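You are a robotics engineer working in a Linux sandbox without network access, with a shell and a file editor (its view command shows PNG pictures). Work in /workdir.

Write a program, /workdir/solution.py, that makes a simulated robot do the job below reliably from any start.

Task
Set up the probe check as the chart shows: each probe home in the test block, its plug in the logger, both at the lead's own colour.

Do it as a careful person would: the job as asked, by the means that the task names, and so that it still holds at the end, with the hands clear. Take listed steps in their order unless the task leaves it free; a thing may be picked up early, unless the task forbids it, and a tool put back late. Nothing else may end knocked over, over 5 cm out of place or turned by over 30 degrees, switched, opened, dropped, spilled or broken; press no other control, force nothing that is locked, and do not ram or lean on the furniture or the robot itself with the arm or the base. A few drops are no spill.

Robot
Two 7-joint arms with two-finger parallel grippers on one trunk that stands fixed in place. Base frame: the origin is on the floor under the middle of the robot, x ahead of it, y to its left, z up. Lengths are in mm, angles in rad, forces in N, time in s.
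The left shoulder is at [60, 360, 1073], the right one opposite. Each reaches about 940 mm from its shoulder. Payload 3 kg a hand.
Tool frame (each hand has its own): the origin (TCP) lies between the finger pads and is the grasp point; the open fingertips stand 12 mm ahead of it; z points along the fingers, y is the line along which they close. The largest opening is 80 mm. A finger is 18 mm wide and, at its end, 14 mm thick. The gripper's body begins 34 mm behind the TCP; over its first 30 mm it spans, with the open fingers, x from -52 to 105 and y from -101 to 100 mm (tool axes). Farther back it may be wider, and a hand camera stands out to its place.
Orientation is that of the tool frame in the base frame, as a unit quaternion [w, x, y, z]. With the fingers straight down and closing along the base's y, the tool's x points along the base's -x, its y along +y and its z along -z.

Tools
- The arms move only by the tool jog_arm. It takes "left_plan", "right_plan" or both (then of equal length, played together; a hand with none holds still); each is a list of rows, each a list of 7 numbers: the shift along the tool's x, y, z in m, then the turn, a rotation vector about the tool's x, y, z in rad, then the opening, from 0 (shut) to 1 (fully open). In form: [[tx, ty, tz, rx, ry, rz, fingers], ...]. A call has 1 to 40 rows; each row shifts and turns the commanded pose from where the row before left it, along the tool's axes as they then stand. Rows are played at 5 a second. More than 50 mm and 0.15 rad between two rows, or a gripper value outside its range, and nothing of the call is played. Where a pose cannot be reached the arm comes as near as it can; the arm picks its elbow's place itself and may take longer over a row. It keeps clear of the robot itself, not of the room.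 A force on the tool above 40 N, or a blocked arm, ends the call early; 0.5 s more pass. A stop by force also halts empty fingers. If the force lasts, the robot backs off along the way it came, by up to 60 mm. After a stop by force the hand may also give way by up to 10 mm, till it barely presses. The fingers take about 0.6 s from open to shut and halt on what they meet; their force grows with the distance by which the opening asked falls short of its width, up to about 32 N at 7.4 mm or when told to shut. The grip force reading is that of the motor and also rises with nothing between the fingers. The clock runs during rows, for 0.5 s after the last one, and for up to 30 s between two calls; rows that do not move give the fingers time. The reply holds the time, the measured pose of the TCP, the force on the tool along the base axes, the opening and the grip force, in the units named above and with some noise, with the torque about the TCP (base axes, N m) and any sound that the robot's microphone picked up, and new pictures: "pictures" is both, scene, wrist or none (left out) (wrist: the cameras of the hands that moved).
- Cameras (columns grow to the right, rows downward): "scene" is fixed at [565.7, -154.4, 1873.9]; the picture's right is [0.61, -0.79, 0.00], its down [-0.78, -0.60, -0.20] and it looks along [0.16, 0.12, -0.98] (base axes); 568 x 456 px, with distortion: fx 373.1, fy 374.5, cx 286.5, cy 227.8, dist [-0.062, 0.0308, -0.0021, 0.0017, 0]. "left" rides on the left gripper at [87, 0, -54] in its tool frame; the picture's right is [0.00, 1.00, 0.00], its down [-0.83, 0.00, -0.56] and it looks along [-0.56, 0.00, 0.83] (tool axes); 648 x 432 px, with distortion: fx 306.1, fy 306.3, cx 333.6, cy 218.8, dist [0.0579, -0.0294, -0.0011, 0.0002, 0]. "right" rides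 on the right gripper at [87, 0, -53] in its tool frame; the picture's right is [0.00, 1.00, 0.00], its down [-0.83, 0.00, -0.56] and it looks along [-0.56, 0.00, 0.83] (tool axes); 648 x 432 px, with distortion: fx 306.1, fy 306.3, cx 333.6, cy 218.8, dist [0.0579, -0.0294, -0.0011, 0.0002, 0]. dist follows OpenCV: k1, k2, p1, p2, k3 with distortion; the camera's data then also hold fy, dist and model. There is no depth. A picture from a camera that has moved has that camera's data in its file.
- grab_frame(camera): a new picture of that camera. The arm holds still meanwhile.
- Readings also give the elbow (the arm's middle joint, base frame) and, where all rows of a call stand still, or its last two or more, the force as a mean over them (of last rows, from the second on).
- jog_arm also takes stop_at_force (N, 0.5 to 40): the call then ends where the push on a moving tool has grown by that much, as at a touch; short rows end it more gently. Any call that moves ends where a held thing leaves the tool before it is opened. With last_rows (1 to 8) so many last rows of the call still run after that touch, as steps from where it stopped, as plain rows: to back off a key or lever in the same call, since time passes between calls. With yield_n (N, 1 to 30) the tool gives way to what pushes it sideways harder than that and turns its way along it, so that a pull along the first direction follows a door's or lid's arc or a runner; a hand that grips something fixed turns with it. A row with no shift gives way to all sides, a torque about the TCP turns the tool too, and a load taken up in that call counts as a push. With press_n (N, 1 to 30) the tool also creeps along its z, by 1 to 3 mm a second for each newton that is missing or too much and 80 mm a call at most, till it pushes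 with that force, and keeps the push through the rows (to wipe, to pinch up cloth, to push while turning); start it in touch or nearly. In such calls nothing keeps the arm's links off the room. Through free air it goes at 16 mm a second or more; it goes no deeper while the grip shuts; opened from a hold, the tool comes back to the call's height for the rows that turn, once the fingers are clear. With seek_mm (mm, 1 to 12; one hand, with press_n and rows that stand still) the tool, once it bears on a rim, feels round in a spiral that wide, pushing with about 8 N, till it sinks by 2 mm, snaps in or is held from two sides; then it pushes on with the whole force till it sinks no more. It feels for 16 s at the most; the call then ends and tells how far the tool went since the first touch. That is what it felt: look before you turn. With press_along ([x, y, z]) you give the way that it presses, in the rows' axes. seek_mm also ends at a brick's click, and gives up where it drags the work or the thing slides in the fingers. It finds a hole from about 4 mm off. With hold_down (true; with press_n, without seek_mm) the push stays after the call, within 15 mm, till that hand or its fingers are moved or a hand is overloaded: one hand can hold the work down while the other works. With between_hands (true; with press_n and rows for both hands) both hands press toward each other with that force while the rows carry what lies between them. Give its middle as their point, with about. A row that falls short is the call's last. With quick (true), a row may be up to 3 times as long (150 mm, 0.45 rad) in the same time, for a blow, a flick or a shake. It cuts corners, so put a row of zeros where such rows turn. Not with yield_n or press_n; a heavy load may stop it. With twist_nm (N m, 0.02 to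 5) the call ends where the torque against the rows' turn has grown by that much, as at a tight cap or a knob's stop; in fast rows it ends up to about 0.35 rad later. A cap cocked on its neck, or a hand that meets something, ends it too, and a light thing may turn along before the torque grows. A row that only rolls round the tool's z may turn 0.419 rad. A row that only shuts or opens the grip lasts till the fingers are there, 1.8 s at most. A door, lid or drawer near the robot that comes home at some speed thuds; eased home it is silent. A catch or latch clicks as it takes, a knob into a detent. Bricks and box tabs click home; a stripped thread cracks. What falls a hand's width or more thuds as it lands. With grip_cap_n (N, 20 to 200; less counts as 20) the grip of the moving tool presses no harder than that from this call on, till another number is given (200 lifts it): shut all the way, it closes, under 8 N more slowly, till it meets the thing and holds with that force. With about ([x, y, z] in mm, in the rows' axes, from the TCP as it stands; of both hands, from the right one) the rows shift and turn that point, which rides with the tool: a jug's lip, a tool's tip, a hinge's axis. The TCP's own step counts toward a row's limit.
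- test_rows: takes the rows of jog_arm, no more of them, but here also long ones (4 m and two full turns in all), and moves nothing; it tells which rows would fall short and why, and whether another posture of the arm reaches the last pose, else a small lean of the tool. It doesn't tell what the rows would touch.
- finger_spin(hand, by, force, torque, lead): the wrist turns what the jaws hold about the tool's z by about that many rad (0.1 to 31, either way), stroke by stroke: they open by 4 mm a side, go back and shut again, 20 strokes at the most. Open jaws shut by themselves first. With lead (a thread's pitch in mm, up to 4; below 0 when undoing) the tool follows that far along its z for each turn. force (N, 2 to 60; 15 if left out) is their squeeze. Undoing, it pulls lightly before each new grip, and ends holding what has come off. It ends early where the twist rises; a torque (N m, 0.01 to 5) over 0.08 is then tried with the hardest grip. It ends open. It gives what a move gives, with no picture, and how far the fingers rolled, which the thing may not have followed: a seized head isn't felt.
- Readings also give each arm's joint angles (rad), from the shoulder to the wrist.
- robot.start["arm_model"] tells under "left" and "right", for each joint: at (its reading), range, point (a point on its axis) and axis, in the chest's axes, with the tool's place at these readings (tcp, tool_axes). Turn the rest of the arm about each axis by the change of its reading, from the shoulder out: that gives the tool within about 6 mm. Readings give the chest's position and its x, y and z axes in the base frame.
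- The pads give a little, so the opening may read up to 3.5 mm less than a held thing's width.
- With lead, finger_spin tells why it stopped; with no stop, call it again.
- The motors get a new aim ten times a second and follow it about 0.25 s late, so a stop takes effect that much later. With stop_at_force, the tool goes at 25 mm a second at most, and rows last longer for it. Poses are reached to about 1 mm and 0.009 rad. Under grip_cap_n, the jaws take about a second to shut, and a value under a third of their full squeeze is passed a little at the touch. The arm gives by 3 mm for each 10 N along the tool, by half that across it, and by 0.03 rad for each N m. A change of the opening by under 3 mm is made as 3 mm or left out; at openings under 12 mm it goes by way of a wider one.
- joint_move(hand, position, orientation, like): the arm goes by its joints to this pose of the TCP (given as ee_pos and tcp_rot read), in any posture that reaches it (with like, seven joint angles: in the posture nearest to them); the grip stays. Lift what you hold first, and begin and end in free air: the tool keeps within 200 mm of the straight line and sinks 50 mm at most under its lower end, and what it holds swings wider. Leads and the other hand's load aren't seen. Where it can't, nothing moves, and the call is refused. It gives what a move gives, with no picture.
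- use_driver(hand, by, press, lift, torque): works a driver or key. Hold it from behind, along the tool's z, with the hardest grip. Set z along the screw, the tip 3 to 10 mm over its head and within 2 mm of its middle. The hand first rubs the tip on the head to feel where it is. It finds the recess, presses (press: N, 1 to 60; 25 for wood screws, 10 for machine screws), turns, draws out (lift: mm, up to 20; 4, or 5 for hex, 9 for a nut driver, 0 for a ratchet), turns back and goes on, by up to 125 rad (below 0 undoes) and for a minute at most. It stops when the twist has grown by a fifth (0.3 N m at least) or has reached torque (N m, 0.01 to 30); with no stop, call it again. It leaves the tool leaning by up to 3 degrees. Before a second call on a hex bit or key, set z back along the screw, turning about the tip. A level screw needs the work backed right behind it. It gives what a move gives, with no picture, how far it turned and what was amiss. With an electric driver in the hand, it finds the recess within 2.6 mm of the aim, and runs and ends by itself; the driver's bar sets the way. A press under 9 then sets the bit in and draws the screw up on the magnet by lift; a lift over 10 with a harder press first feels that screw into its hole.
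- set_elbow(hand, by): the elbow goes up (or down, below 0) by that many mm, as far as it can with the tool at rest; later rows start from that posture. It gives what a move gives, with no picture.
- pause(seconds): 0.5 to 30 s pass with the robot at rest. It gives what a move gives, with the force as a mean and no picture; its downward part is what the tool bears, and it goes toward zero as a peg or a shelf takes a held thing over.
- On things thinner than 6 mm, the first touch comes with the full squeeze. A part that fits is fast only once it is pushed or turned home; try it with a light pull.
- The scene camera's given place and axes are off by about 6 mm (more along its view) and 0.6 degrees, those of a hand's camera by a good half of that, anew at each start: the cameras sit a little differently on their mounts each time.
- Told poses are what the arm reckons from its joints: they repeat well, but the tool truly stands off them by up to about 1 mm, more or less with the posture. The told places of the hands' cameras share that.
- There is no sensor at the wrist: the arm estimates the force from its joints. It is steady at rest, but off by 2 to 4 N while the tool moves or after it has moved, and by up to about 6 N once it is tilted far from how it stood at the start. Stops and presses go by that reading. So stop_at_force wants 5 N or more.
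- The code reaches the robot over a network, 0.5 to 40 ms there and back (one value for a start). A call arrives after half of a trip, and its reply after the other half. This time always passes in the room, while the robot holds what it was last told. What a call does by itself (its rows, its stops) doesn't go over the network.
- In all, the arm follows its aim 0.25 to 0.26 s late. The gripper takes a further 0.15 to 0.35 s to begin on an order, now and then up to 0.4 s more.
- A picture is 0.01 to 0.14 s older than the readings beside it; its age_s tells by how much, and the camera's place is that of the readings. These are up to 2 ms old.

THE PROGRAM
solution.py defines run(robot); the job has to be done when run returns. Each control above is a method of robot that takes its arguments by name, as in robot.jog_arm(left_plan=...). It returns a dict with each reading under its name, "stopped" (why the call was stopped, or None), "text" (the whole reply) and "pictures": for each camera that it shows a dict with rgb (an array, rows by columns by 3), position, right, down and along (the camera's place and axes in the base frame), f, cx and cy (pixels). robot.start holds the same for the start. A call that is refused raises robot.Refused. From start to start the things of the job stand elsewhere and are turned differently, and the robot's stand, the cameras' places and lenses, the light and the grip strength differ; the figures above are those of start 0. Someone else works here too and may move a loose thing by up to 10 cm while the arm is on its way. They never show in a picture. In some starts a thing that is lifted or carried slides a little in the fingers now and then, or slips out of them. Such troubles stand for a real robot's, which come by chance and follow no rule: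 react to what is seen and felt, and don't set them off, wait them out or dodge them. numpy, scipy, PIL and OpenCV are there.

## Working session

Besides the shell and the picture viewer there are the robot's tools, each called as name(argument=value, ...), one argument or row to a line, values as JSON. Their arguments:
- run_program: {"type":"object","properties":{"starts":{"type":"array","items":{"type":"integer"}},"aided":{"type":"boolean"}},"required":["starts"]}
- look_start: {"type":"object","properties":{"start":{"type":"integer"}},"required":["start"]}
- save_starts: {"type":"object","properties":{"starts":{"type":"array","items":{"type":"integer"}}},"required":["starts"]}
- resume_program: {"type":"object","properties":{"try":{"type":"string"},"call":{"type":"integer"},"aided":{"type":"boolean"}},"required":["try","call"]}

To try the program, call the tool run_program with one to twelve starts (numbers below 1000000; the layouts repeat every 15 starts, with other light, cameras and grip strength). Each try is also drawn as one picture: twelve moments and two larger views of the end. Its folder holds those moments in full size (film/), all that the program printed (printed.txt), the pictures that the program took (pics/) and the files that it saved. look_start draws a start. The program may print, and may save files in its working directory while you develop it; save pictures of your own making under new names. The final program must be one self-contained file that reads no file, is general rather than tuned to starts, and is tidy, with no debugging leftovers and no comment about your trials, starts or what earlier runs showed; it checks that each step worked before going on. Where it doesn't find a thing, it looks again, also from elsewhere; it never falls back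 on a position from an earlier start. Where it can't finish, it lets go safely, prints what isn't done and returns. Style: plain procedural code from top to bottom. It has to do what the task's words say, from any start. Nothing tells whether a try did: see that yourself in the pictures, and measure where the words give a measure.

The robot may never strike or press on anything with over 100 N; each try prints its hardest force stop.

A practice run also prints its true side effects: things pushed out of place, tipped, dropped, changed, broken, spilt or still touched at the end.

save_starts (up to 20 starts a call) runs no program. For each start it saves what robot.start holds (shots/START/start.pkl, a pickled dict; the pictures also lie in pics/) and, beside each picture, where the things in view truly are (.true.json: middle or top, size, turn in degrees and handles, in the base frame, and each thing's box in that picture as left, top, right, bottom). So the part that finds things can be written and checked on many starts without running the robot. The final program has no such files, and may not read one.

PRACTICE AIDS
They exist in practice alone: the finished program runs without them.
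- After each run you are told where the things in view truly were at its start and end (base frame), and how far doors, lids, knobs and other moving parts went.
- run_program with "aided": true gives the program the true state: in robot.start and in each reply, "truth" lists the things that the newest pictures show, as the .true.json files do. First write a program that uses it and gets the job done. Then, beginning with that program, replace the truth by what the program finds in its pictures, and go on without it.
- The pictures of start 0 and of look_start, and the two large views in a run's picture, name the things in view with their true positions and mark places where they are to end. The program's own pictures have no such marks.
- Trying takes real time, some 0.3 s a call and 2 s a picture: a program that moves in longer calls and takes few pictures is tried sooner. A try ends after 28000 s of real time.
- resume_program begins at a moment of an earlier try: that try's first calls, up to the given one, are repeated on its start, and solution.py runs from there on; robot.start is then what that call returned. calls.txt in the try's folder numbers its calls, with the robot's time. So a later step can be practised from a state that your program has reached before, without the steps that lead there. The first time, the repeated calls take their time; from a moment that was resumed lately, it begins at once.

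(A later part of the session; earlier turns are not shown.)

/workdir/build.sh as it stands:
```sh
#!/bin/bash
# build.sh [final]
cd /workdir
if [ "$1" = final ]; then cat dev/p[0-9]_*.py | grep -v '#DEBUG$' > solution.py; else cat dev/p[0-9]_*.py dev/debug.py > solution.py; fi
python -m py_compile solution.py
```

```bash
cd /workdir && ls -la --time-style=full-iso runs/011_start1 runs/011_start8 runs/012_start8 runs/010_start8 runs/010_start14 runs/009_start0| grep -E "solution|notes|film.png|calls|^runs" | cut -c30-; ls -la --time-style=full-iso dev/old/p4_seat.py dev/debug.py dev/collect.py build.sh; tail -3 runs/012_start8/calls.txt | cut -c1-200; grep -c . runs/012_start8/calls.txt;  cut -c1-220 runs/012_start8/notes.txt | grep -E "=====|hold |pushed|snap|offset|spot|40 N|reach" | sed -n 12,200p | cut -c1-150
```

```text
  493 1970-01-01 00:00:00.000000000 +0000 calls.txt
55572 1970-01-01 00:00:00.000000000 +0000 film.png
 8154 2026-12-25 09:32:06.678196241 +0000 solution.py

  492 1970-01-01 00:00:00.000000000 +0000 calls.txt
10679 1970-01-01 00:00:00.000000000 +0000 film.png
 8154 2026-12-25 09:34:27.508760854 +0000 solution.py

  492 1970-01-01 00:00:00.000000000 +0000 calls.txt
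97367 1970-01-01 00:00:00.000000000 +0000 film.png
 8154 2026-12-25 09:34:48.342602765 +0000 solution.py

 6114 1970-01-01 00:00:00.000000000 +0000 calls.txt
06047 1970-01-01 00:00:00.000000000 +0000 film.png
42433 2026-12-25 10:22:37.560455493 +0000 notes.txt
42725 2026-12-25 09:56:12.758757686 +0000 solution.py

 6214 1970-01-01 00:00:00.000000000 +0000 calls.txt
65983 1970-01-01 00:00:00.000000000 +0000 film.png
42490 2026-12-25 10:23:57.742392853 +0000 notes.txt
42725 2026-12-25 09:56:12.496808370 +0000 solution.py

  8665 1970-01-01 00:00:00.000000000 +0000 calls.txt
280749 1970-01-01 00:00:00.000000000 +0000 film.png
 73602 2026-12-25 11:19:56.165233893 +0000 notes.txt
 55476 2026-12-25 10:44:12.623476555 +0000 solution.py
-rwxr-xr-x 1 agent agent  213 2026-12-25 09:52:22.736772923 +0000 build.sh
-rw-r--r-- 1 agent agent 1525 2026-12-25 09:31:46.772326023 +0000 dev/collect.py
-rw-r--r-- 1 agent agent 2281 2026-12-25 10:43:32.868772923 +0000 dev/debug.py
-rw-r--r-- 1 agent agent 4520 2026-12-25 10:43:32.790829356 +0000 dev/old/p4_seat.py
433 1104.0 s jog_arm
434 1108.5 s jog_arm
435 1112.0 s jog_arm
435
[61] hold [-2.3   0.85  9.07] yaw -0.27 pitch 5.21 share 0.96
[61] spot [758. 282. 743.] 1.1
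[70] hold [-1.29  1.25  7.67] yaw 2.11 pitch 8.5 share 0.78
[71] hold [-1.45  1.16  8.78] yaw 0.35 pitch 10.69 share 0.98
[75] hold [-1.22  1.31  8.51] yaw 0.24 pitch 10.66 share 0.96
[75] offset [-5.23  0.83 -0.79]
[76] hold [-0.96  1.06  8.27] yaw 0.1 pitch 10.95 share 0.93
[76] offset [-5.74  0.11  0.67]
[77] hold [-0.95  0.97  8.44] yaw 0.36 pitch 10.74 share 0.91
[77] offset [-4.38  0.29  0.04]
[81] hold [-1.73  1.07  8.6 ] yaw 0.08 pitch 10.66 share 0.93
[81] offset [-4.39  0.36  0.17]
[85] hold [-0.98  0.9   8.29] yaw 0.12 pitch 10.7 share 0.94
[85] offset [-5.31  0.94  0.02]
[86] hold [-1.19  0.71  8.34] yaw 0.22 pitch 10.59 share 0.94
[86] offset [-4.71 -0.19  0.16]
[91] spot [758. 282. 743.] 1.1
[100] hold [-2.84  1.31  9.99] yaw -0.21 pitch 11.14 share 0.96
[101] hold [-1.79  0.92 10.01] yaw 0.12 pitch 11.44 share 0.96
[105] hold [-1.52  0.95  9.66] yaw 0.02 pitch 11.67 share 0.96
[105] offset [-4.84  0.79 -0.93]
[106] hold [-1.68  1.4   9.59] yaw 0.14 pitch 11.42 share 0.93
[106] offset [-6.24  0.37  0.65]
[107] hold [-1.8   1.32  9.67] yaw 0.06 pitch 11.3 share 0.94
[107] offset [-4.12 -0.08  0.16]
[109]     l 295.6 [752.  124.9 828.6] [ 0.7 11.1 -0.2] err [-0.7 -0.   0.1] F [-7.4, 2.5, 2.4] H[-3.1, -2.7, 25.2] o 11.8 heard: snap
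[109] pushed [14.53  1.34 -0.23]
[113] ===== probe orange
[120] hold [2.39 0.56 8.46] yaw 0.01 pitch 11.88 share 0.86
[120] spot [ 576. -310.  743.] 1.7
[131] hold [2.83 0.68 7.79] yaw 0.23 pitch 11.07 share 0.85
[136] hold [ 2.54 -0.01  8.53] yaw 0.06 pitch 11.78 share 0.89
[136] offset [-17.06  -1.2   -1.  ]
[138] hold [ 2.55 -0.03  8.4 ] yaw 0.02 pitch 11.75 share 0.86
[138] offset [-17.55  -1.28  -0.95]
[140] hold [2.69 0.05 8.45] yaw -0.03 pitch 11.74 share 0.8
[140] offset [-17.52  -1.32  -0.92]
[142] hold [ 2.59 -0.05  8.37] yaw -0.08 pitch 11.79 share 0.78
[142] offset [-17.44  -1.38  -0.87]
[147] hold [2.73 0.22 7.7 ] yaw -0.05 pitch 10.72 share 0.88
[147] offset [-15.48  -0.51   0.59]
[148] hold [3.13 0.53 7.82] yaw -0.08 pitch 10.92 share 0.83
[148] offset [-5.88 -0.17 -0.25]
[156] pushed [47.03 -1.83 -0.72]
[159] hold [2.99 0.69 8.46] yaw -0.53 pitch 11.29 share 0.88
[159] offset [-8.75 -1.28 -1.37]
[160] hold [2.91 0.73 8.23] yaw -0.39 pitch 11.57 share 0.86
[160] offset [-5.26  0.78  0.24]
[161] hold [2.98 0.54 7.76] yaw -0.63 pitch 10.33 share 0.85
[161] offset [-4.16 -0.95  2.08]
[162] hold [2.8  0.58 8.43] yaw -0.42 pitch 11.2 share 0.85
[162] offset [-5.65  0.31 -1.58]
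[170] pushed [38.91 -0.37 -3.01]
[183] hold [1.32 0.72 9.82] yaw -0.31 pitch 11.77 share 0.92
[184] hold [1.09 0.95 9.25] yaw -0.27 pitch 11.64 share 0.88
[188] hold [1.42 0.65 9.34] yaw -0.2 pitch 12.04 share 0.88
[188] offset [-5.   -0.81 -1.49]
[189] hold [1.53 0.5  9.09] yaw -0.29 pitch 10.69 share 0.78
[189] offset [-5.45  0.37  2.23]
[190] hold [1.42 0.58 9.49] yaw -0.19 pitch 11.95 share 0.85
[190] offset [-4.57 -0.33 -1.78]
[191] hold [1.57 0.63 9.03] yaw -0.39 pitch 10.58 share 0.78
[191] offset [-5.35 -0.46  1.59]
[196]     r 505.9 [ 676.9 -131.4  769.3] [ 3.7 11.7  0.1] err [0.  0.  0.1] F [-7.5, -2.3, 0.8] H[-4.7, 5.0, 25.3] o 12.5 heard: snap | stops so far: 
[196] pushed [43.05  0.13  0.65]
[200] ===== plug orange
[207] hold [-2.67  0.25 11.45] yaw -0.23 pitch 12.19 share 0.98
[208] hold [-2.49  0.27 11.19] yaw -0.28 pitch 12.15 share 1.0
[212] hold [-2.33  0.71 11.25] yaw -0.15 pitch 12.07 share 0.98
[212] offset [-4.23 -1.62 -0.62]
[213] hold [-2.75  0.32 11.36] yaw -0.1 pitch 11.7 share 0.96
[213] offset [-5.65  0.61  0.43]
[214] hold [-2.73  0.34 11.42] yaw -0.07 pitch 12.14 share 0.94
[214] offset [-4.26  0.07  0.3 ]
[217]     r 566.8 [751.2 -98.9 827.6] [ 0.5 11.7 -0. ] err [ 1.9  0.1 -0.1] F [-9.2, -3.0, -2.7] H[-6.8, 2.5, 25.6] o 11.8 heard: snap | stops so far:
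[217] pushed [15.3   0.   -0.82]
[221] ===== probe purple
[229] hold [0.53 0.06 7.82] yaw 0.24 pitch 11.73 share 0.91
[229] spot [ 576. -278.  743.] 1.5
[249] hold [-3.02  0.95 11.02] yaw 0.57 pitch 11.62 share 0.89
[250] hold [-2.23  0.34 10.68] yaw 0.47 pitch 10.51 share 0.83
[254] hold [-2.46  0.52 10.98] yaw 0.22 pitch 11.0 share 0.82
[254] offset [-5.78 -0.47 -0.29]
[262] pushed [33.82 -0.93 -3.3 ]
[265] hold [-2.07  0.42 10.62] yaw 0.35 pitch 10.31 share 0.77
[265] offset [-5.65  0.11  1.03]
[266] hold [-2.17  0.58 10.45] yaw 0.4 pitch 9.87 share 0.82
[266] offset [-5.56  0.29  0.51]
[274] pushed [31.79 -0.39 -0.68]
[277] hold [-1.8   0.83 10.36] yaw -0.53 pitch 10.55 share 0.85
[277] offset [-5.86 -0.83 -0.95]
[278] hold [-2.19  0.39 10.27] yaw -0.55 pitch 10.17 share 0.83
[278] offset [-13.32   0.47   0.48]
[279] hold [-2.18  0.54 10.89] yaw -0.47 pitch 10.78 share 0.88
[279] offset [-6.17  0.13 -1.42]
[280] hold [-1.98  0.5  10.83] yaw -0.36 pitch 11.11 share 0.88
[280] offset [-6.56  0.06  0.15]
[283]     r 743.5 [ 683.7 -100.9  769.7] [ 7.  11.  -0.1] err [ 0.  -0.2 -0.1] F [-5.6, -2.2, 0.4]  o 12.5 heard: snap | stops so far: 11
[283] pushed [40.55 -0.47 -0.95]
[287] ===== plug purple
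[294] hold [-2.59 -0.09 11.43] yaw -0.06 pitch 12.05 share 0.94
[295] hold [-2.86  0.34 11.44] yaw -0.39 pitch 11.8 share 0.96
[299] hold [-2.54  0.58 11.09] yaw -0.03 pitch 11.79 share 0.83
[299] offset [-5.11 -1.18  0.4 ]
[300] hold [-2.49  0.36 11.31] yaw -0.11 pitch 11.94 share 0.85
[300] offset [-4.23  0.1  -0.22]
[303]     r 801.2 [753.2 -67.6 827.7] [ 1.2 11.2 -0.1] err [1.6 0.2 0.1] F [-9.6, -1.2, 0.0] H[-5.3, 0.5, 25.1] o 11.8 heard: snap | stops so far: 12
[303] pushed [14.81 -0.06 -0.81]
[307] ===== probe blue
[315] hold [1.5  0.57 9.71] yaw 0.13 pitch 11.57 share 0.85
[315] spot [696. 280. 743.] 0.2
[320]     r 852.9 [ 757.9  207.6 1258.3] [37.6 55.1  0.3] err [  16.2 -110.6   -1.7] F [-0.2, -0.9, -1.7]  o 12.5 right hand out of reach, approached 
[322]     r 854.2 [ 752.6  223.1 1241.1] [39.1 54.9 -0.3] err [ 89.7 -50.9 171.1] F [-0.3, -1.4, -1.1]  o 12.5 right hand out of reach, approached as 
[335] hold [0.74 1.03 7.11] yaw -0.39 pitch 11.35 share 0.86
[336] hold [0.68 0.85 7.  ] yaw -0.13 pitch 11.14 share 0.82
[340] hold [1.12 1.31 6.65] yaw -0.05 pitch 10.56 share 0.85
[340] offset [-5.4   0.07  0.53]
[348] pushed [45.25  1.24 -0.29]
[351] hold [2.87 1.32 5.71] yaw -0.01 pitch 9.68 share 0.74
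[351] offset [-14.15   0.32   1.44]
[352] hold [3.23 1.16 6.08] yaw -0.05 pitch 9.69 share 0.85
[352] offset [-6.51 -0.18 -0.11]
[360] pushed [38.79  0.8  -2.62]
[363] hold [6.64 0.98 3.67] yaw 0.11 pitch 11.03 share 0.83
[363] offset [-11.45  -0.02  -0.14]
[371] pushed [32.8   1.34 -2.71]
[384] hold [-2.1   0.99  7.45] yaw -0.17 pitch 11.93 share 0.8
[385] hold [-2.62  1.39  7.95] yaw -0.21 pitch 10.98 share 0.88
[388]     r 1003.0 [749.8 -83.4 820. ] [ 92.9  28.5 -35. ] err  F [-0.9, 0.6, 0.0]  o 0.0 stops so far: 13, the hardest at 40 N | stopped in row 6 (ri
[389]     l 1006.6 [638.6  61.6 769.8] [ 2.7 11.2 -0. ] err [0.3 1.9 0.4] F [0.8, -0.7, 0.6]  o 12.5 stops so far: 13, the hardest at 40 N
[389] hold [-2.47  0.9   7.63] yaw -0.22 pitch 11.29 share 0.88
[389] offset [-5.42  2.01  0.53]
[390]     l 1008.8 [639.1  60.3 769.6] [ 1.7 11.  -0.1] err [0.1 0.1 0.4] F [0.0, 1.8, -0.7]  o 12.5 stops so far: 13, the hardest at 40 N
[390] hold [-2.06  1.24  7.59] yaw -0.14 pitch 11.53 share 0.85
[390] offset [-5.68 -0.26 -0.32]
[391]     l 1011.8 [649.9  60.5 769.9] [ 1.8 11.1  0.1] err [ 0.1 -0.1  0.3] F [0.4, 0.6, 0.9]  o 12.5 stops so far: 13, the hardest at 40 N
[392]     l 1014.7 [675.2  61.7 768.2] [ 1.5 10.8  0.1] err [-10.7   0.2  -1.7] F [5.0, 0.4, -0.7]  o 12.5 stops so far: 13, the hardest at 40 N | sto
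[393]     l 1015.8 [675.2  61.5 768.3] [ 1.7 10.7  0.2] err [-1.4 -0.2  0.1] F [0.8, 1.7, -1.8]  o 12.5 stops so far: 13, the hardest at 40 N
[394]     l 1016.9 [675.2  61.6 768.3] [ 1.6 10.6  0.2] err [-1.4  0.1  0. ] F [-1.5, 1.1, -1.6]  o 12.5 stops so far: 13, the hardest at 40 N
[395]     l 1018.0 [675.3  61.4 768.4] [ 1.7 10.6  0.3] err [-1.3 -0.2  0.1] F [-5.5, 2.5, -0.3]  o 12.5 stops so far: 13, the hardest at 40 N
[396]     l 1019.1 [676.7  61.2 768.6] [ 1.7 10.6  0.3] err [ 0.  -0.2  0.2] F [-9.2, 3.4, 1.6]  o 12.5 stops so far: 13, the hardest at 40 N
[397]     l 1020.2 [677.5  61.4 768.6] [ 1.7 10.6  0.3] err [-0.6  0.2  0. ] F [-10.2, 3.5, 2.7]  o 12.5 stops so far: 13, the hardest at 40 N
[398]     l 1021.4 [679.5  61.5 768.6] [ 1.7 10.6  0.3] err [0.6 0.1 0. ] F [-11.9, 3.6, 1.7]  o 12.5 stops so far: 13, the hardest at 40 N
[398] pushed [34.67 -0.11 -1.82]
[399]     l 1022.5 [679.5  61.5 768.6] [ 1.7 10.6  0.3] err  F [-11.9, 3.6, 1.7]  o 12.5 stops so far: 13, the hardest at 40 N
[400]     l 1025.5 [637.4  60.2 769. ] [ 1.7 11.8 -0.1] err [ 2.7 -0.2 -0.4] F [1.7, -0.4, 0.3]  o 12.5 stops so far: 13, the hardest at 40 N
[401]     l 1026.9 [639.5  60.6 769.8] [ 1.7 11.8 -0.1] err [-0.2  0.1  0.4] F [1.8, 1.5, 0.9]  o 12.5 stops so far: 13, the hardest at 40 N
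[401] hold [-2.19  1.2   7.34] yaw 0.33 pitch 11.31 share 0.91
[401] offset [-4.58  0.8   1.14]
[402]     l 1028.9 [638.9  59.4 769. ] [ 1.7 11.2 -0.1] err [-0.2 -0.7 -0.2] F [-0.5, 0.3, -0.5]  o 12.5 stops so far: 13, the hardest at 40 N
[402] hold [-1.95  1.15  7.64] yaw 0.28 pitch 11.19 share 0.88
[402] offset [-5.33 -0.4  -0.32]
[403]     l 1031.8 [649.8  60.2 769.5] [ 1.7 11.2 -0.1] err [0.6 0.5 0.5] F [0.3, 1.6, -1.4]  o 12.5 stops so far: 13, the hardest at 40 N
[404]     l 1035.1 [681.6  61.9 768.3] [ 1.4 10.7  0.1] err [-3.7  0.6 -1.2] F [-10.2, 2.3, 0.9]  o 12.5 stops so far: 13, the hardest at 40 N
[405]     l 1036.3 [683.4  61.6 768.4] [ 1.4 10.8  0.1] err [ 0.4 -0.3  0.1] F [-9.1, 3.1, 1.4]  o 12.5 stops so far: 13, the hardest at 40 N
[406]     l 1037.4 [684.5  61.7 768.3] [ 1.4 10.8  0.1] err [-0.3  0.1 -0.1] F [-11.4, 2.8, 2.2]  o 12.5 stops so far: 13, the hardest at 40 N
[407]     l 1038.5 [686.4  61.9 768.2] [ 1.5 10.9  0.1] err [ 0.5  0.2 -0.1] F [-9.7, 1.9, 0.6]  o 12.5 heard: snap | stops so far: 13, the hardest at
[407] pushed [42.18  0.39 -1.49]
[408]     l 1039.6 [686.4  61.9 768.2] [ 1.5 10.9  0.1] err  F [-9.8, 1.8, 0.6]  o 12.5 stops so far: 13, the hardest at 40 N
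[409]     l 1041.9 [686.4  61.9 768.3] [ 1.5 10.8  0.1] err  F [-1.6, -1.1, -0.4]  o 17.6 stops so far: 13, the hardest at 40 N
[410]     l 1043.3 [679.2  60.7 818.4] [ 1.5 11.3  0.2] err [ 2.3 -0.9  1.1] F [0.6, -0.8, -1.8]  o 17.6 stops so far: 13, the hardest at 40 N
[411]     r 1045.4 [ 727.4 -122.7  899.1] [ 92.8  28.7 -34.6] err [ 0.   0.2 -0.6] F [-1.6, -0.9, -0.5]  o 0.0 stops so far: 13, the hardest at 40 N
[411] ===== plug blue
[412]     r 1049.1 [ 389.8 -450.2 1031.2] [ 0.1 -0.   0. ] err [-0.2 -0.2  1.2] F [-1.1, 0.9, -0.8]  o 0.0 stops so far: 13, the hardest at 40 N
[413]     l 1052.0 [705.9 280.6 939.9] [ 0.2 -9.6 -0.2] err [-0.1  0.6 -0.1] F [-0.2, -1.0, 0.2]  o 80.0 stops so far: 13, the hardest at 40 N
[414]     l 1056.2 [676.9 185.5 837.4] [-8.9 11.6  0.2] err [-1.  -0.2 -0.4] F [1.8, -0.7, -0.3]  o 29.4 stops so far: 13, the hardest at 40 N
[415]     l 1059.6 [695.2 184.4 776.3] [-23.5  11.9  -0.2] err [-0.5  0.1  0.2] F [0.4, 0.2, 1.0]  o 29.4 stops so far: 13, the hardest at 40 N
[416]     l 1061.3 [700.2 182.5 754.3] [-23.6  12.3  -0. ] err [ 0.3  0.  -0.3] F [0.3, -0.2, 0.8]  o 29.4 stops so far: 13, the hardest at 40 N
[417]     l 1063.0 [700.2 182.5 754.3] [-23.5  12.3  -0. ] err  F [0.2, -0.4, 0.7]  o 11.8 stops so far: 13, the hardest at 40 N
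[418]     l 1065.1 [696.1 183.7 814.2] [-23.6  11.8   0.2] err [ 0.  -0.4  0. ] F [0.2, -1.0, -1.1]  o 11.8 stops so far: 13, the hardest at 40 N
[418] hold [-2.07  0.9   9.68] yaw -0.12 pitch 12.7 share 1.0
[419]     l 1070.3 [706.5  91.8 891.8] [ 0.9 12.6 -0.4] err [-0.1  0.4  0.2] F [0.3, 0.3, 1.1]  o 11.8 stops so far: 13, the hardest at 40 N
[419] hold [-2.98  0.72  9.17] yaw -0.89 pitch 10.86 share 0.78
[420]     r 1076.2 [806.6 -51.6 900.9] [ 91.7  28.2 -32. ] err [ 0.8 -0.4  1. ] F [-2.2, -0.8, -0.4]  o 0.0 stops so far: 13, the hardest at 40 N
[421]     r 1078.5 [806.5 -51.9 885.5] [ 91.9  27.7 -32.3] err [ 0.7 -0.7  6.6] F [0.2, -2.0, 0.4]  o 0.0 stops so far: 13, the hardest at 40 N | stop
[422]     r 1080.2 [805.4 -51.8 884.9] [ 92.3  28.1 -33. ] err  F [-4.7, -3.2, 26.5]  o 0.0 stops so far: 13, the hardest at 40 N
[423]     l 1084.5 [734.   90.5 827.7] [ 2.8 11.1 -0. ] err [ 0.8 -0.5 -0.5] F [0.3, -0.3, -1.1] H[-4.7, -3.2, 26.1] o 11.8 stops so far: 13, the hard
[423] hold [-1.8   0.98  9.53] yaw -0.11 pitch 12.73 share 0.93
[423] offset [-4.83 -0.   -1.79]
[424]     l 1086.5 [733.2  91.1 828.4] [ 2.4 12.6  0.1] err [-0.4  0.5 -0.2] F [-0.7, 0.0, -1.7] H[-4.6, -3.2, 26.4] o 11.8 stops so far: 13, the hard
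[424] hold [-1.98  1.29  9.33] yaw 0.06 pitch 12.63 share 0.93
[424] offset [-5.07  0.68 -0.05]
[425]     l 1088.6 [734.1  90.4 828.3] [ 2.4 12.5  0.1] err [ 0.8 -0.1 -0.2] F [0.2, 0.4, -1.4] H[-4.4, -3.2, 26.4] o 11.8 stops so far: 13, the harde
[425] hold [-1.79  1.16  8.85] yaw 0.09 pitch 12.69 share 0.93
[425] offset [-4.06 -0.21 -0.02]
[426]     l 1091.2 [742.5  91.2 828. ] [ 2.5 12.5  0.1] err [-0.7  0.4 -0.3] F [-1.7, 0.2, -1.5] H[-4.6, -3.3, 26.3] o 11.8 stops so far: 13, the hard
[427]     l 1092.9 [749.9  91.4 828. ] [ 2.6 12.2  0.2] err [-3.5 -0.3  0. ] F [-15.5, 2.4, 2.2] H[-3.6, -3.0, 25.5] o 11.8 stops so far: 13, the hard
[428]     l 1094.0 [752.9  91.5 828. ] [ 2.5 12.3  0.2] err [1.6 0.  0. ] F [-9.3, 3.2, 0.2] H[-4.0, -3.3, 25.8] o 11.8 heard: snap | stops so far: 13
[428] pushed [14.74  0.12 -0.44]
```

```bash
cd /workdir && cat > dev/notes.sh <<'EOF'
#!/bin/bash
# notes.sh run from to [width]
awk -F'[][]' -v a=$2 -v b=$3 '$2>=a && $2<=b' $1/notes.txt | grep -v "plan .* 10[0-9][0-9]\.[0-9] shift" | sed -E 's/stops so far: [0-9]+, the hardest at [0-9]+ N( \| )?//; s/the force on the tool changed by as much as was asked.*/TOUCH/; s/ +/ /g; s/\[ /[/g; s/ \]/]/g; s/array//' | cut -c1-${4:-210}
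EOF
chmod +x dev/notes.sh; dev/notes.sh runs/012_start8 77 91; echo; dev/notes.sh runs/012_start8 131 158 330 | grep -v "hold \["
```

```text
[77] l 210.0 [733.9 123.9 827.7] [0.5 10.9 0.1] err [0.6 0.2 0.] F [1.5, -0.9, -1.3] H[-4.5, -5.2, 26.9] o 11.8 
[77] row (([0.19, -0.03, -0.09, 0.]), 87)
[77] hold [-0.95 0.97 8.44] yaw 0.36 pitch 10.74 share 0.91
[77] offset [-4.38 0.29 0.04]
[78] l 212.5 [739.8 123.9 826.9] [0.5 10.9 0.1] err [-3.5 -0.1 -0.8] F [-1.1, 2.6, 1.8] H[-3.9, -4.9, 26.5] o 11.8 stopped in row 5 (left hand): TOUCH
[79] l 213.6 [740.1 124.1 827.4] [0.5 10.9 0.1] err F [-0.3, 1.7, 0.3] H[-4.4, -5.1, 26.7] o 11.8 
[80] l 214.9 [728.8 123.3 827.9] [0.5 10.9 0.1] err [0.5 -0.3 0.2] F [1.5, 1.6, 0.7] H[-4.2, -5.1, 26.4] o 11.8 
[81] l 216.2 [733.1 124. 827.8] [0.5 10.9 0.1] err [-0.2 0.3 0.1] F [0.8, -1.3, 0.5] H[-4.4, -5.0, 26.8] o 11.8 
[81] row None
[81] hold [-1.73 1.07 8.6] yaw 0.08 pitch 10.66 share 0.93
[81] offset [-4.39 0.36 0.17]
[82] l 219.9 [739.8 124.1 827.5] [0.3 10.9 0.1] err [-2.7 -0. -0.3] F [1.4, -1.1, 0.0] H[-4.8, -5.1, 27.3] o 11.8 stopped in row 6 (left hand): TOUCH
[83] l 221.0 [739.9 124.2 827.5] [0.5 10.9 0.1] err F [1.4, -1.2, 0.0] H[-4.1, -4.9, 26.9] o 11.8 
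[84] l 222.4 [727.4 122.6 827.5] [0.5 10.4 -0.] err [-0.1 -0.9 -0.3] F [2.3, 0.8, 1.0] H[-3.9, -4.5, 26.5] o 11.8 
[85] l 223.7 [732.9 124.6 827.6] [1. 10.6 0.] err [0.4 1. -0.2] F [0.8, 0.4, 0.1] H[-4.2, -5.0, 26.8] o 11.8 
[85] row (([-0.16, 0.15, -0.08, -0.]), 85)
[85] hold [-0.98 0.9 8.29] yaw 0.12 pitch 10.7 share 0.94
[85] offset [-5.31 0.94 0.02]
[86] l 226.1 [733.2 123.9 827.4] [0.5 11.1 0.1] err [0. -0. -0.1] F [-0.1, 0.7, 0.4] H[-4.2, -4.7, 26.6] o 11.8 
[86] row None
[86] hold [-1.19 0.71 8.34] yaw 0.22 pitch 10.59 share 0.94
[86] offset [-4.71 -0.19 0.16]
[87] l 230.3 [740.2 124.2 827.] [0.5 11.3 0.1] err [-2.7 0.2 -0.4] F [-0.9, 2.1, 1.4] H[-4.2, -4.2, 26.5] o 11.8 stopped in row 6 (left hand): TOUCH
[88] l 231.4 [740.2 124.2 827.] [0.5 11.3 0.1] err F [-0.5, 2.0, 1.6] H[-4.3, -3.7, 26.5] o 11.8 
[89] l 232.9 [727.5 123.6 827.2] [0.5 10.3 -0.] err [-0.5 -0.4 -0.3] F [1.4, 0.6, 0.6] H[-4.2, -3.7, 26.4] o 11.8 
[90] r 235.6 [781. -57.6 948.8] [90.2 28.2 -31.9] err [1.8 2.1 -15.8] F [-0.6, -0.3, 0.8] o 0.0 
[91] r 239.3 [389.9 -450.6 1030.3] [0.1 0.2 -0.2] err [-0.1 -0.6 0.3] F [-1.9, -0.1, 0.3] o 0.0 
[91] spot [758. 282. 743.] 1.1

[131] r 354.4 [593.4 -131.6 836.1] [1. 11.9 0.] err [0.2 -0.2 -0.1] F [-0.5, -0.5, -0.4] o 12.5 
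[131] row (([-0.8 , -2.55, -1.28, -0.01]), 247)
[131] steady [710.24 14.69 805.13] [8.75] 159.0395546601194
[132] l 361.1 [710.4 15.6 821.1] [-88.8 28.1 31.7] err [0.2 0.9 1.] F [-0.3, 1.0, 0.1] o 0.0 
[133] l 363.1 [710.3 15.4 805.5] [-88.8 28.1 31.7] err [0.1 0.7 6.4] F [1.3, 1.1, 2.4] o 0.0 stopped in row 7 (left hand): TOUCH
[134] l 364.9 [710.2 15.5 805.2] [-89.2 28.4 32.2] err F [-5.8, 4.0, 26.3] o 0.0 
[135] r 368.1 [604.5 -133. 769.3] [0.9 11. -0.2] err [-12.6 -0.1 -0.] F [1.8, -0.3, -1.6] o 12.5 the right forearm leant on something, up to 25 N | stops so far: 1 | stopped in row 12 (left hand): the arm was blocked (hand on something outside); the commanded pose is now the measured one
[136] r 369.2 [604.3 -133.3 769.4] [0.9 11. -0.2] err F [-0.9, -0.7, -1.5] o 12.5 stops so far: 1
[136] row (([-0.34, 0.29, -0.37, -0.]), 83)
[136] offset [-17.06 -1.2 -1.]
[137] r 371.4 [604.4 -133.3 769.3] [0.9 10.9 -0.2] err [-11.8 -1.4 -0.3] F [-0.8, -0.7, -1.4] o 12.5 stops so far: 2 | stopped in row 1 (left hand): the arm was blocked (hand on something outside); the commanded pose is now the measured one
[138] r 372.5 [604.4 -133.3 769.3] [0.9 10.9 -0.2] err F [-0.8, -0.6, -1.5] o 12.5 stops so far: 2
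[138] row (([0.19, 0.08, -0.11, 0.]), 84)
[138] offset [-17.55 -1.28 -0.95]
[139] r 374.4 [604.4 -133.3 769.3] [0.9 10.9 -0.2] err [-12.4 -1.3 -0.1] F [-0.6, -0.6, -1.5] o 12.5 stops so far: 3 | stopped in row 1 (left hand): the arm was blocked (hand on something outside); the commanded pose is now the measured one
[140] r 375.5 [604.4 -133.4 769.3] [0.9 10.9 -0.2] err F [-0.7, -0.7, -1.4] o 12.5 stops so far: 3
[140] row (([-0.17, -0.04, -0.1 , 0.]), 83)
[140] offset [-17.52 -1.32 -0.92]
[141] r 377.3 [604.4 -133.3 769.3] [0.9 10.9 -0.2] err [-12.4 -1.1 -0.] F [-0.8, -0.6, -1.4] o 12.5 stops so far: 4 | stopped in row 1 (left hand): the arm was blocked (hand on something outside); the commanded pose is now the measured one
[142] r 378.4 [604.4 -133.3 769.3] [0.9 10.9 -0.2] err F [-0.8, -0.7, -1.3] o 12.5 stops so far: 4
[142] row None
[142] offset [-17.44 -1.38 -0.87]
[143] r 382.9 [606.1 -132.9 769.2] [0.9 11. -0.2] err [-20.7 -0.1 -0.1] F [-0.2, -0.4, -2.0] o 12.5 stops so far: 5 | stopped in row 3 (left hand): the arm was blocked (hand on something outside); the commanded pose is now the measured one
[144] r 384.0 [606.1 -133. 769.2] [0.9 10.9 -0.2] err F [-0.3, -0.3, -1.9] o 12.5 stops so far: 5
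[145] r 385.0 [606.5 -132.9 769.] [0.9 10.9 -0.2] err [-5.2 -0.7 -0.2] F [0.2, -0.3, -0.8] o 12.5 stops so far: 6 | stopped in row 2 (left hand): the arm was blocked (arm near the other arm); the commanded pose is now the measured one
[146] r 385.6 [606.6 -132.7 769.] [0.9 10.9 -0.2] err [-10.1 -0.6 -0.2] F [0.0, -0.1, -0.8] o 12.5 stops so far: 7 | stopped in row 1 (right hand): the arm was blocked (arm near the other arm); the commanded pose is now the measured one
[147] r 386.7 [606.6 -132.7 769.] [0.9 10.9 -0.2] err F [0.0, -0.1, -0.6] o 12.5 stops so far: 7
[147] row None
[147] offset [-15.48 -0.51 0.59]
[148] r 393.3 [617. -132.7 768.3] [1.3 10.9 -0.] err [-0.1 -0.4 -0.3] F [-1.4, -0.9, 0.7] o 12.5 the right forearm leant on something, up to 6 N | stops so far: 7
[148] row (([0.71, 0.12, -0.26, -0.]), 75)
[148] offset [-5.88 -0.17 -0.25]
[149] r 396.8 [627.9 -132. 768.8] [1.2 10.9 0.] err [0. 0.5 0.5] F [0.3, -1.4, 0.3] o 12.5 stops so far: 7
[150] r 400.4 [661.5 -133.3 768.3] [1.8 10.6 -0.1] err [-2.5 -1.9 -0.5] F [-9.0, -2.4, -0.4] o 12.5 stops so far: 7
[151] r 401.5 [663.2 -133.5 768.3] [1.8 10.6 -0.1] err [0.3 -0.2 0.] F [-8.1, -3.3, 0.5] o 12.5 stops so far: 7
[152] r 402.6 [664. -133.7 768.2] [1.9 10.6 -0.2] err [-0.6 -0.2 -0.1] F [-10.9, -4.0, 1.0] o 12.8 stops so far: 7
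[153] r 403.7 [665.2 -134. 768.1] [1.9 10.6 -0.2] err [-0.2 -0.3 -0.1] F [-9.6, -4.2, 0.0] o 12.8 stops so far: 7
[154] r 404.8 [666.6 -134.3 768.3] [2. 10.6 -0.2] err [0. -0.3 0.2] F [-9.8, -4.0, 0.2] o 12.8 stops so far: 7
[155] r 405.9 [668.6 -134.1 768.1] [2. 10.6 -0.2] err [0.6 0.2 -0.2] F [-10.9, -5.6, -0.8] o 12.8 stops so far: 7
[156] r 407.0 [670. -134.1 768.2] [2. 10.6 -0.2] err [0. -0. 0.1] F [-10.0, -4.7, -1.4] o 13.1 stops so far: 7
[156] pushed [47.03 -1.83 -0.72]
[157] r 408.2 [670. -134.1 768.2] [2. 10.6 -0.2] err F [-10.3, -4.6, -1.1] o 13.1 stops so far: 7
[158] r 412.4 [615.5 -128.9 768.4] [0.5 11.1 0.3] err [2.6 3.5 -0.1] F [-1.6, 0.0, -0.1] o 12.5 stops so far: 7
```

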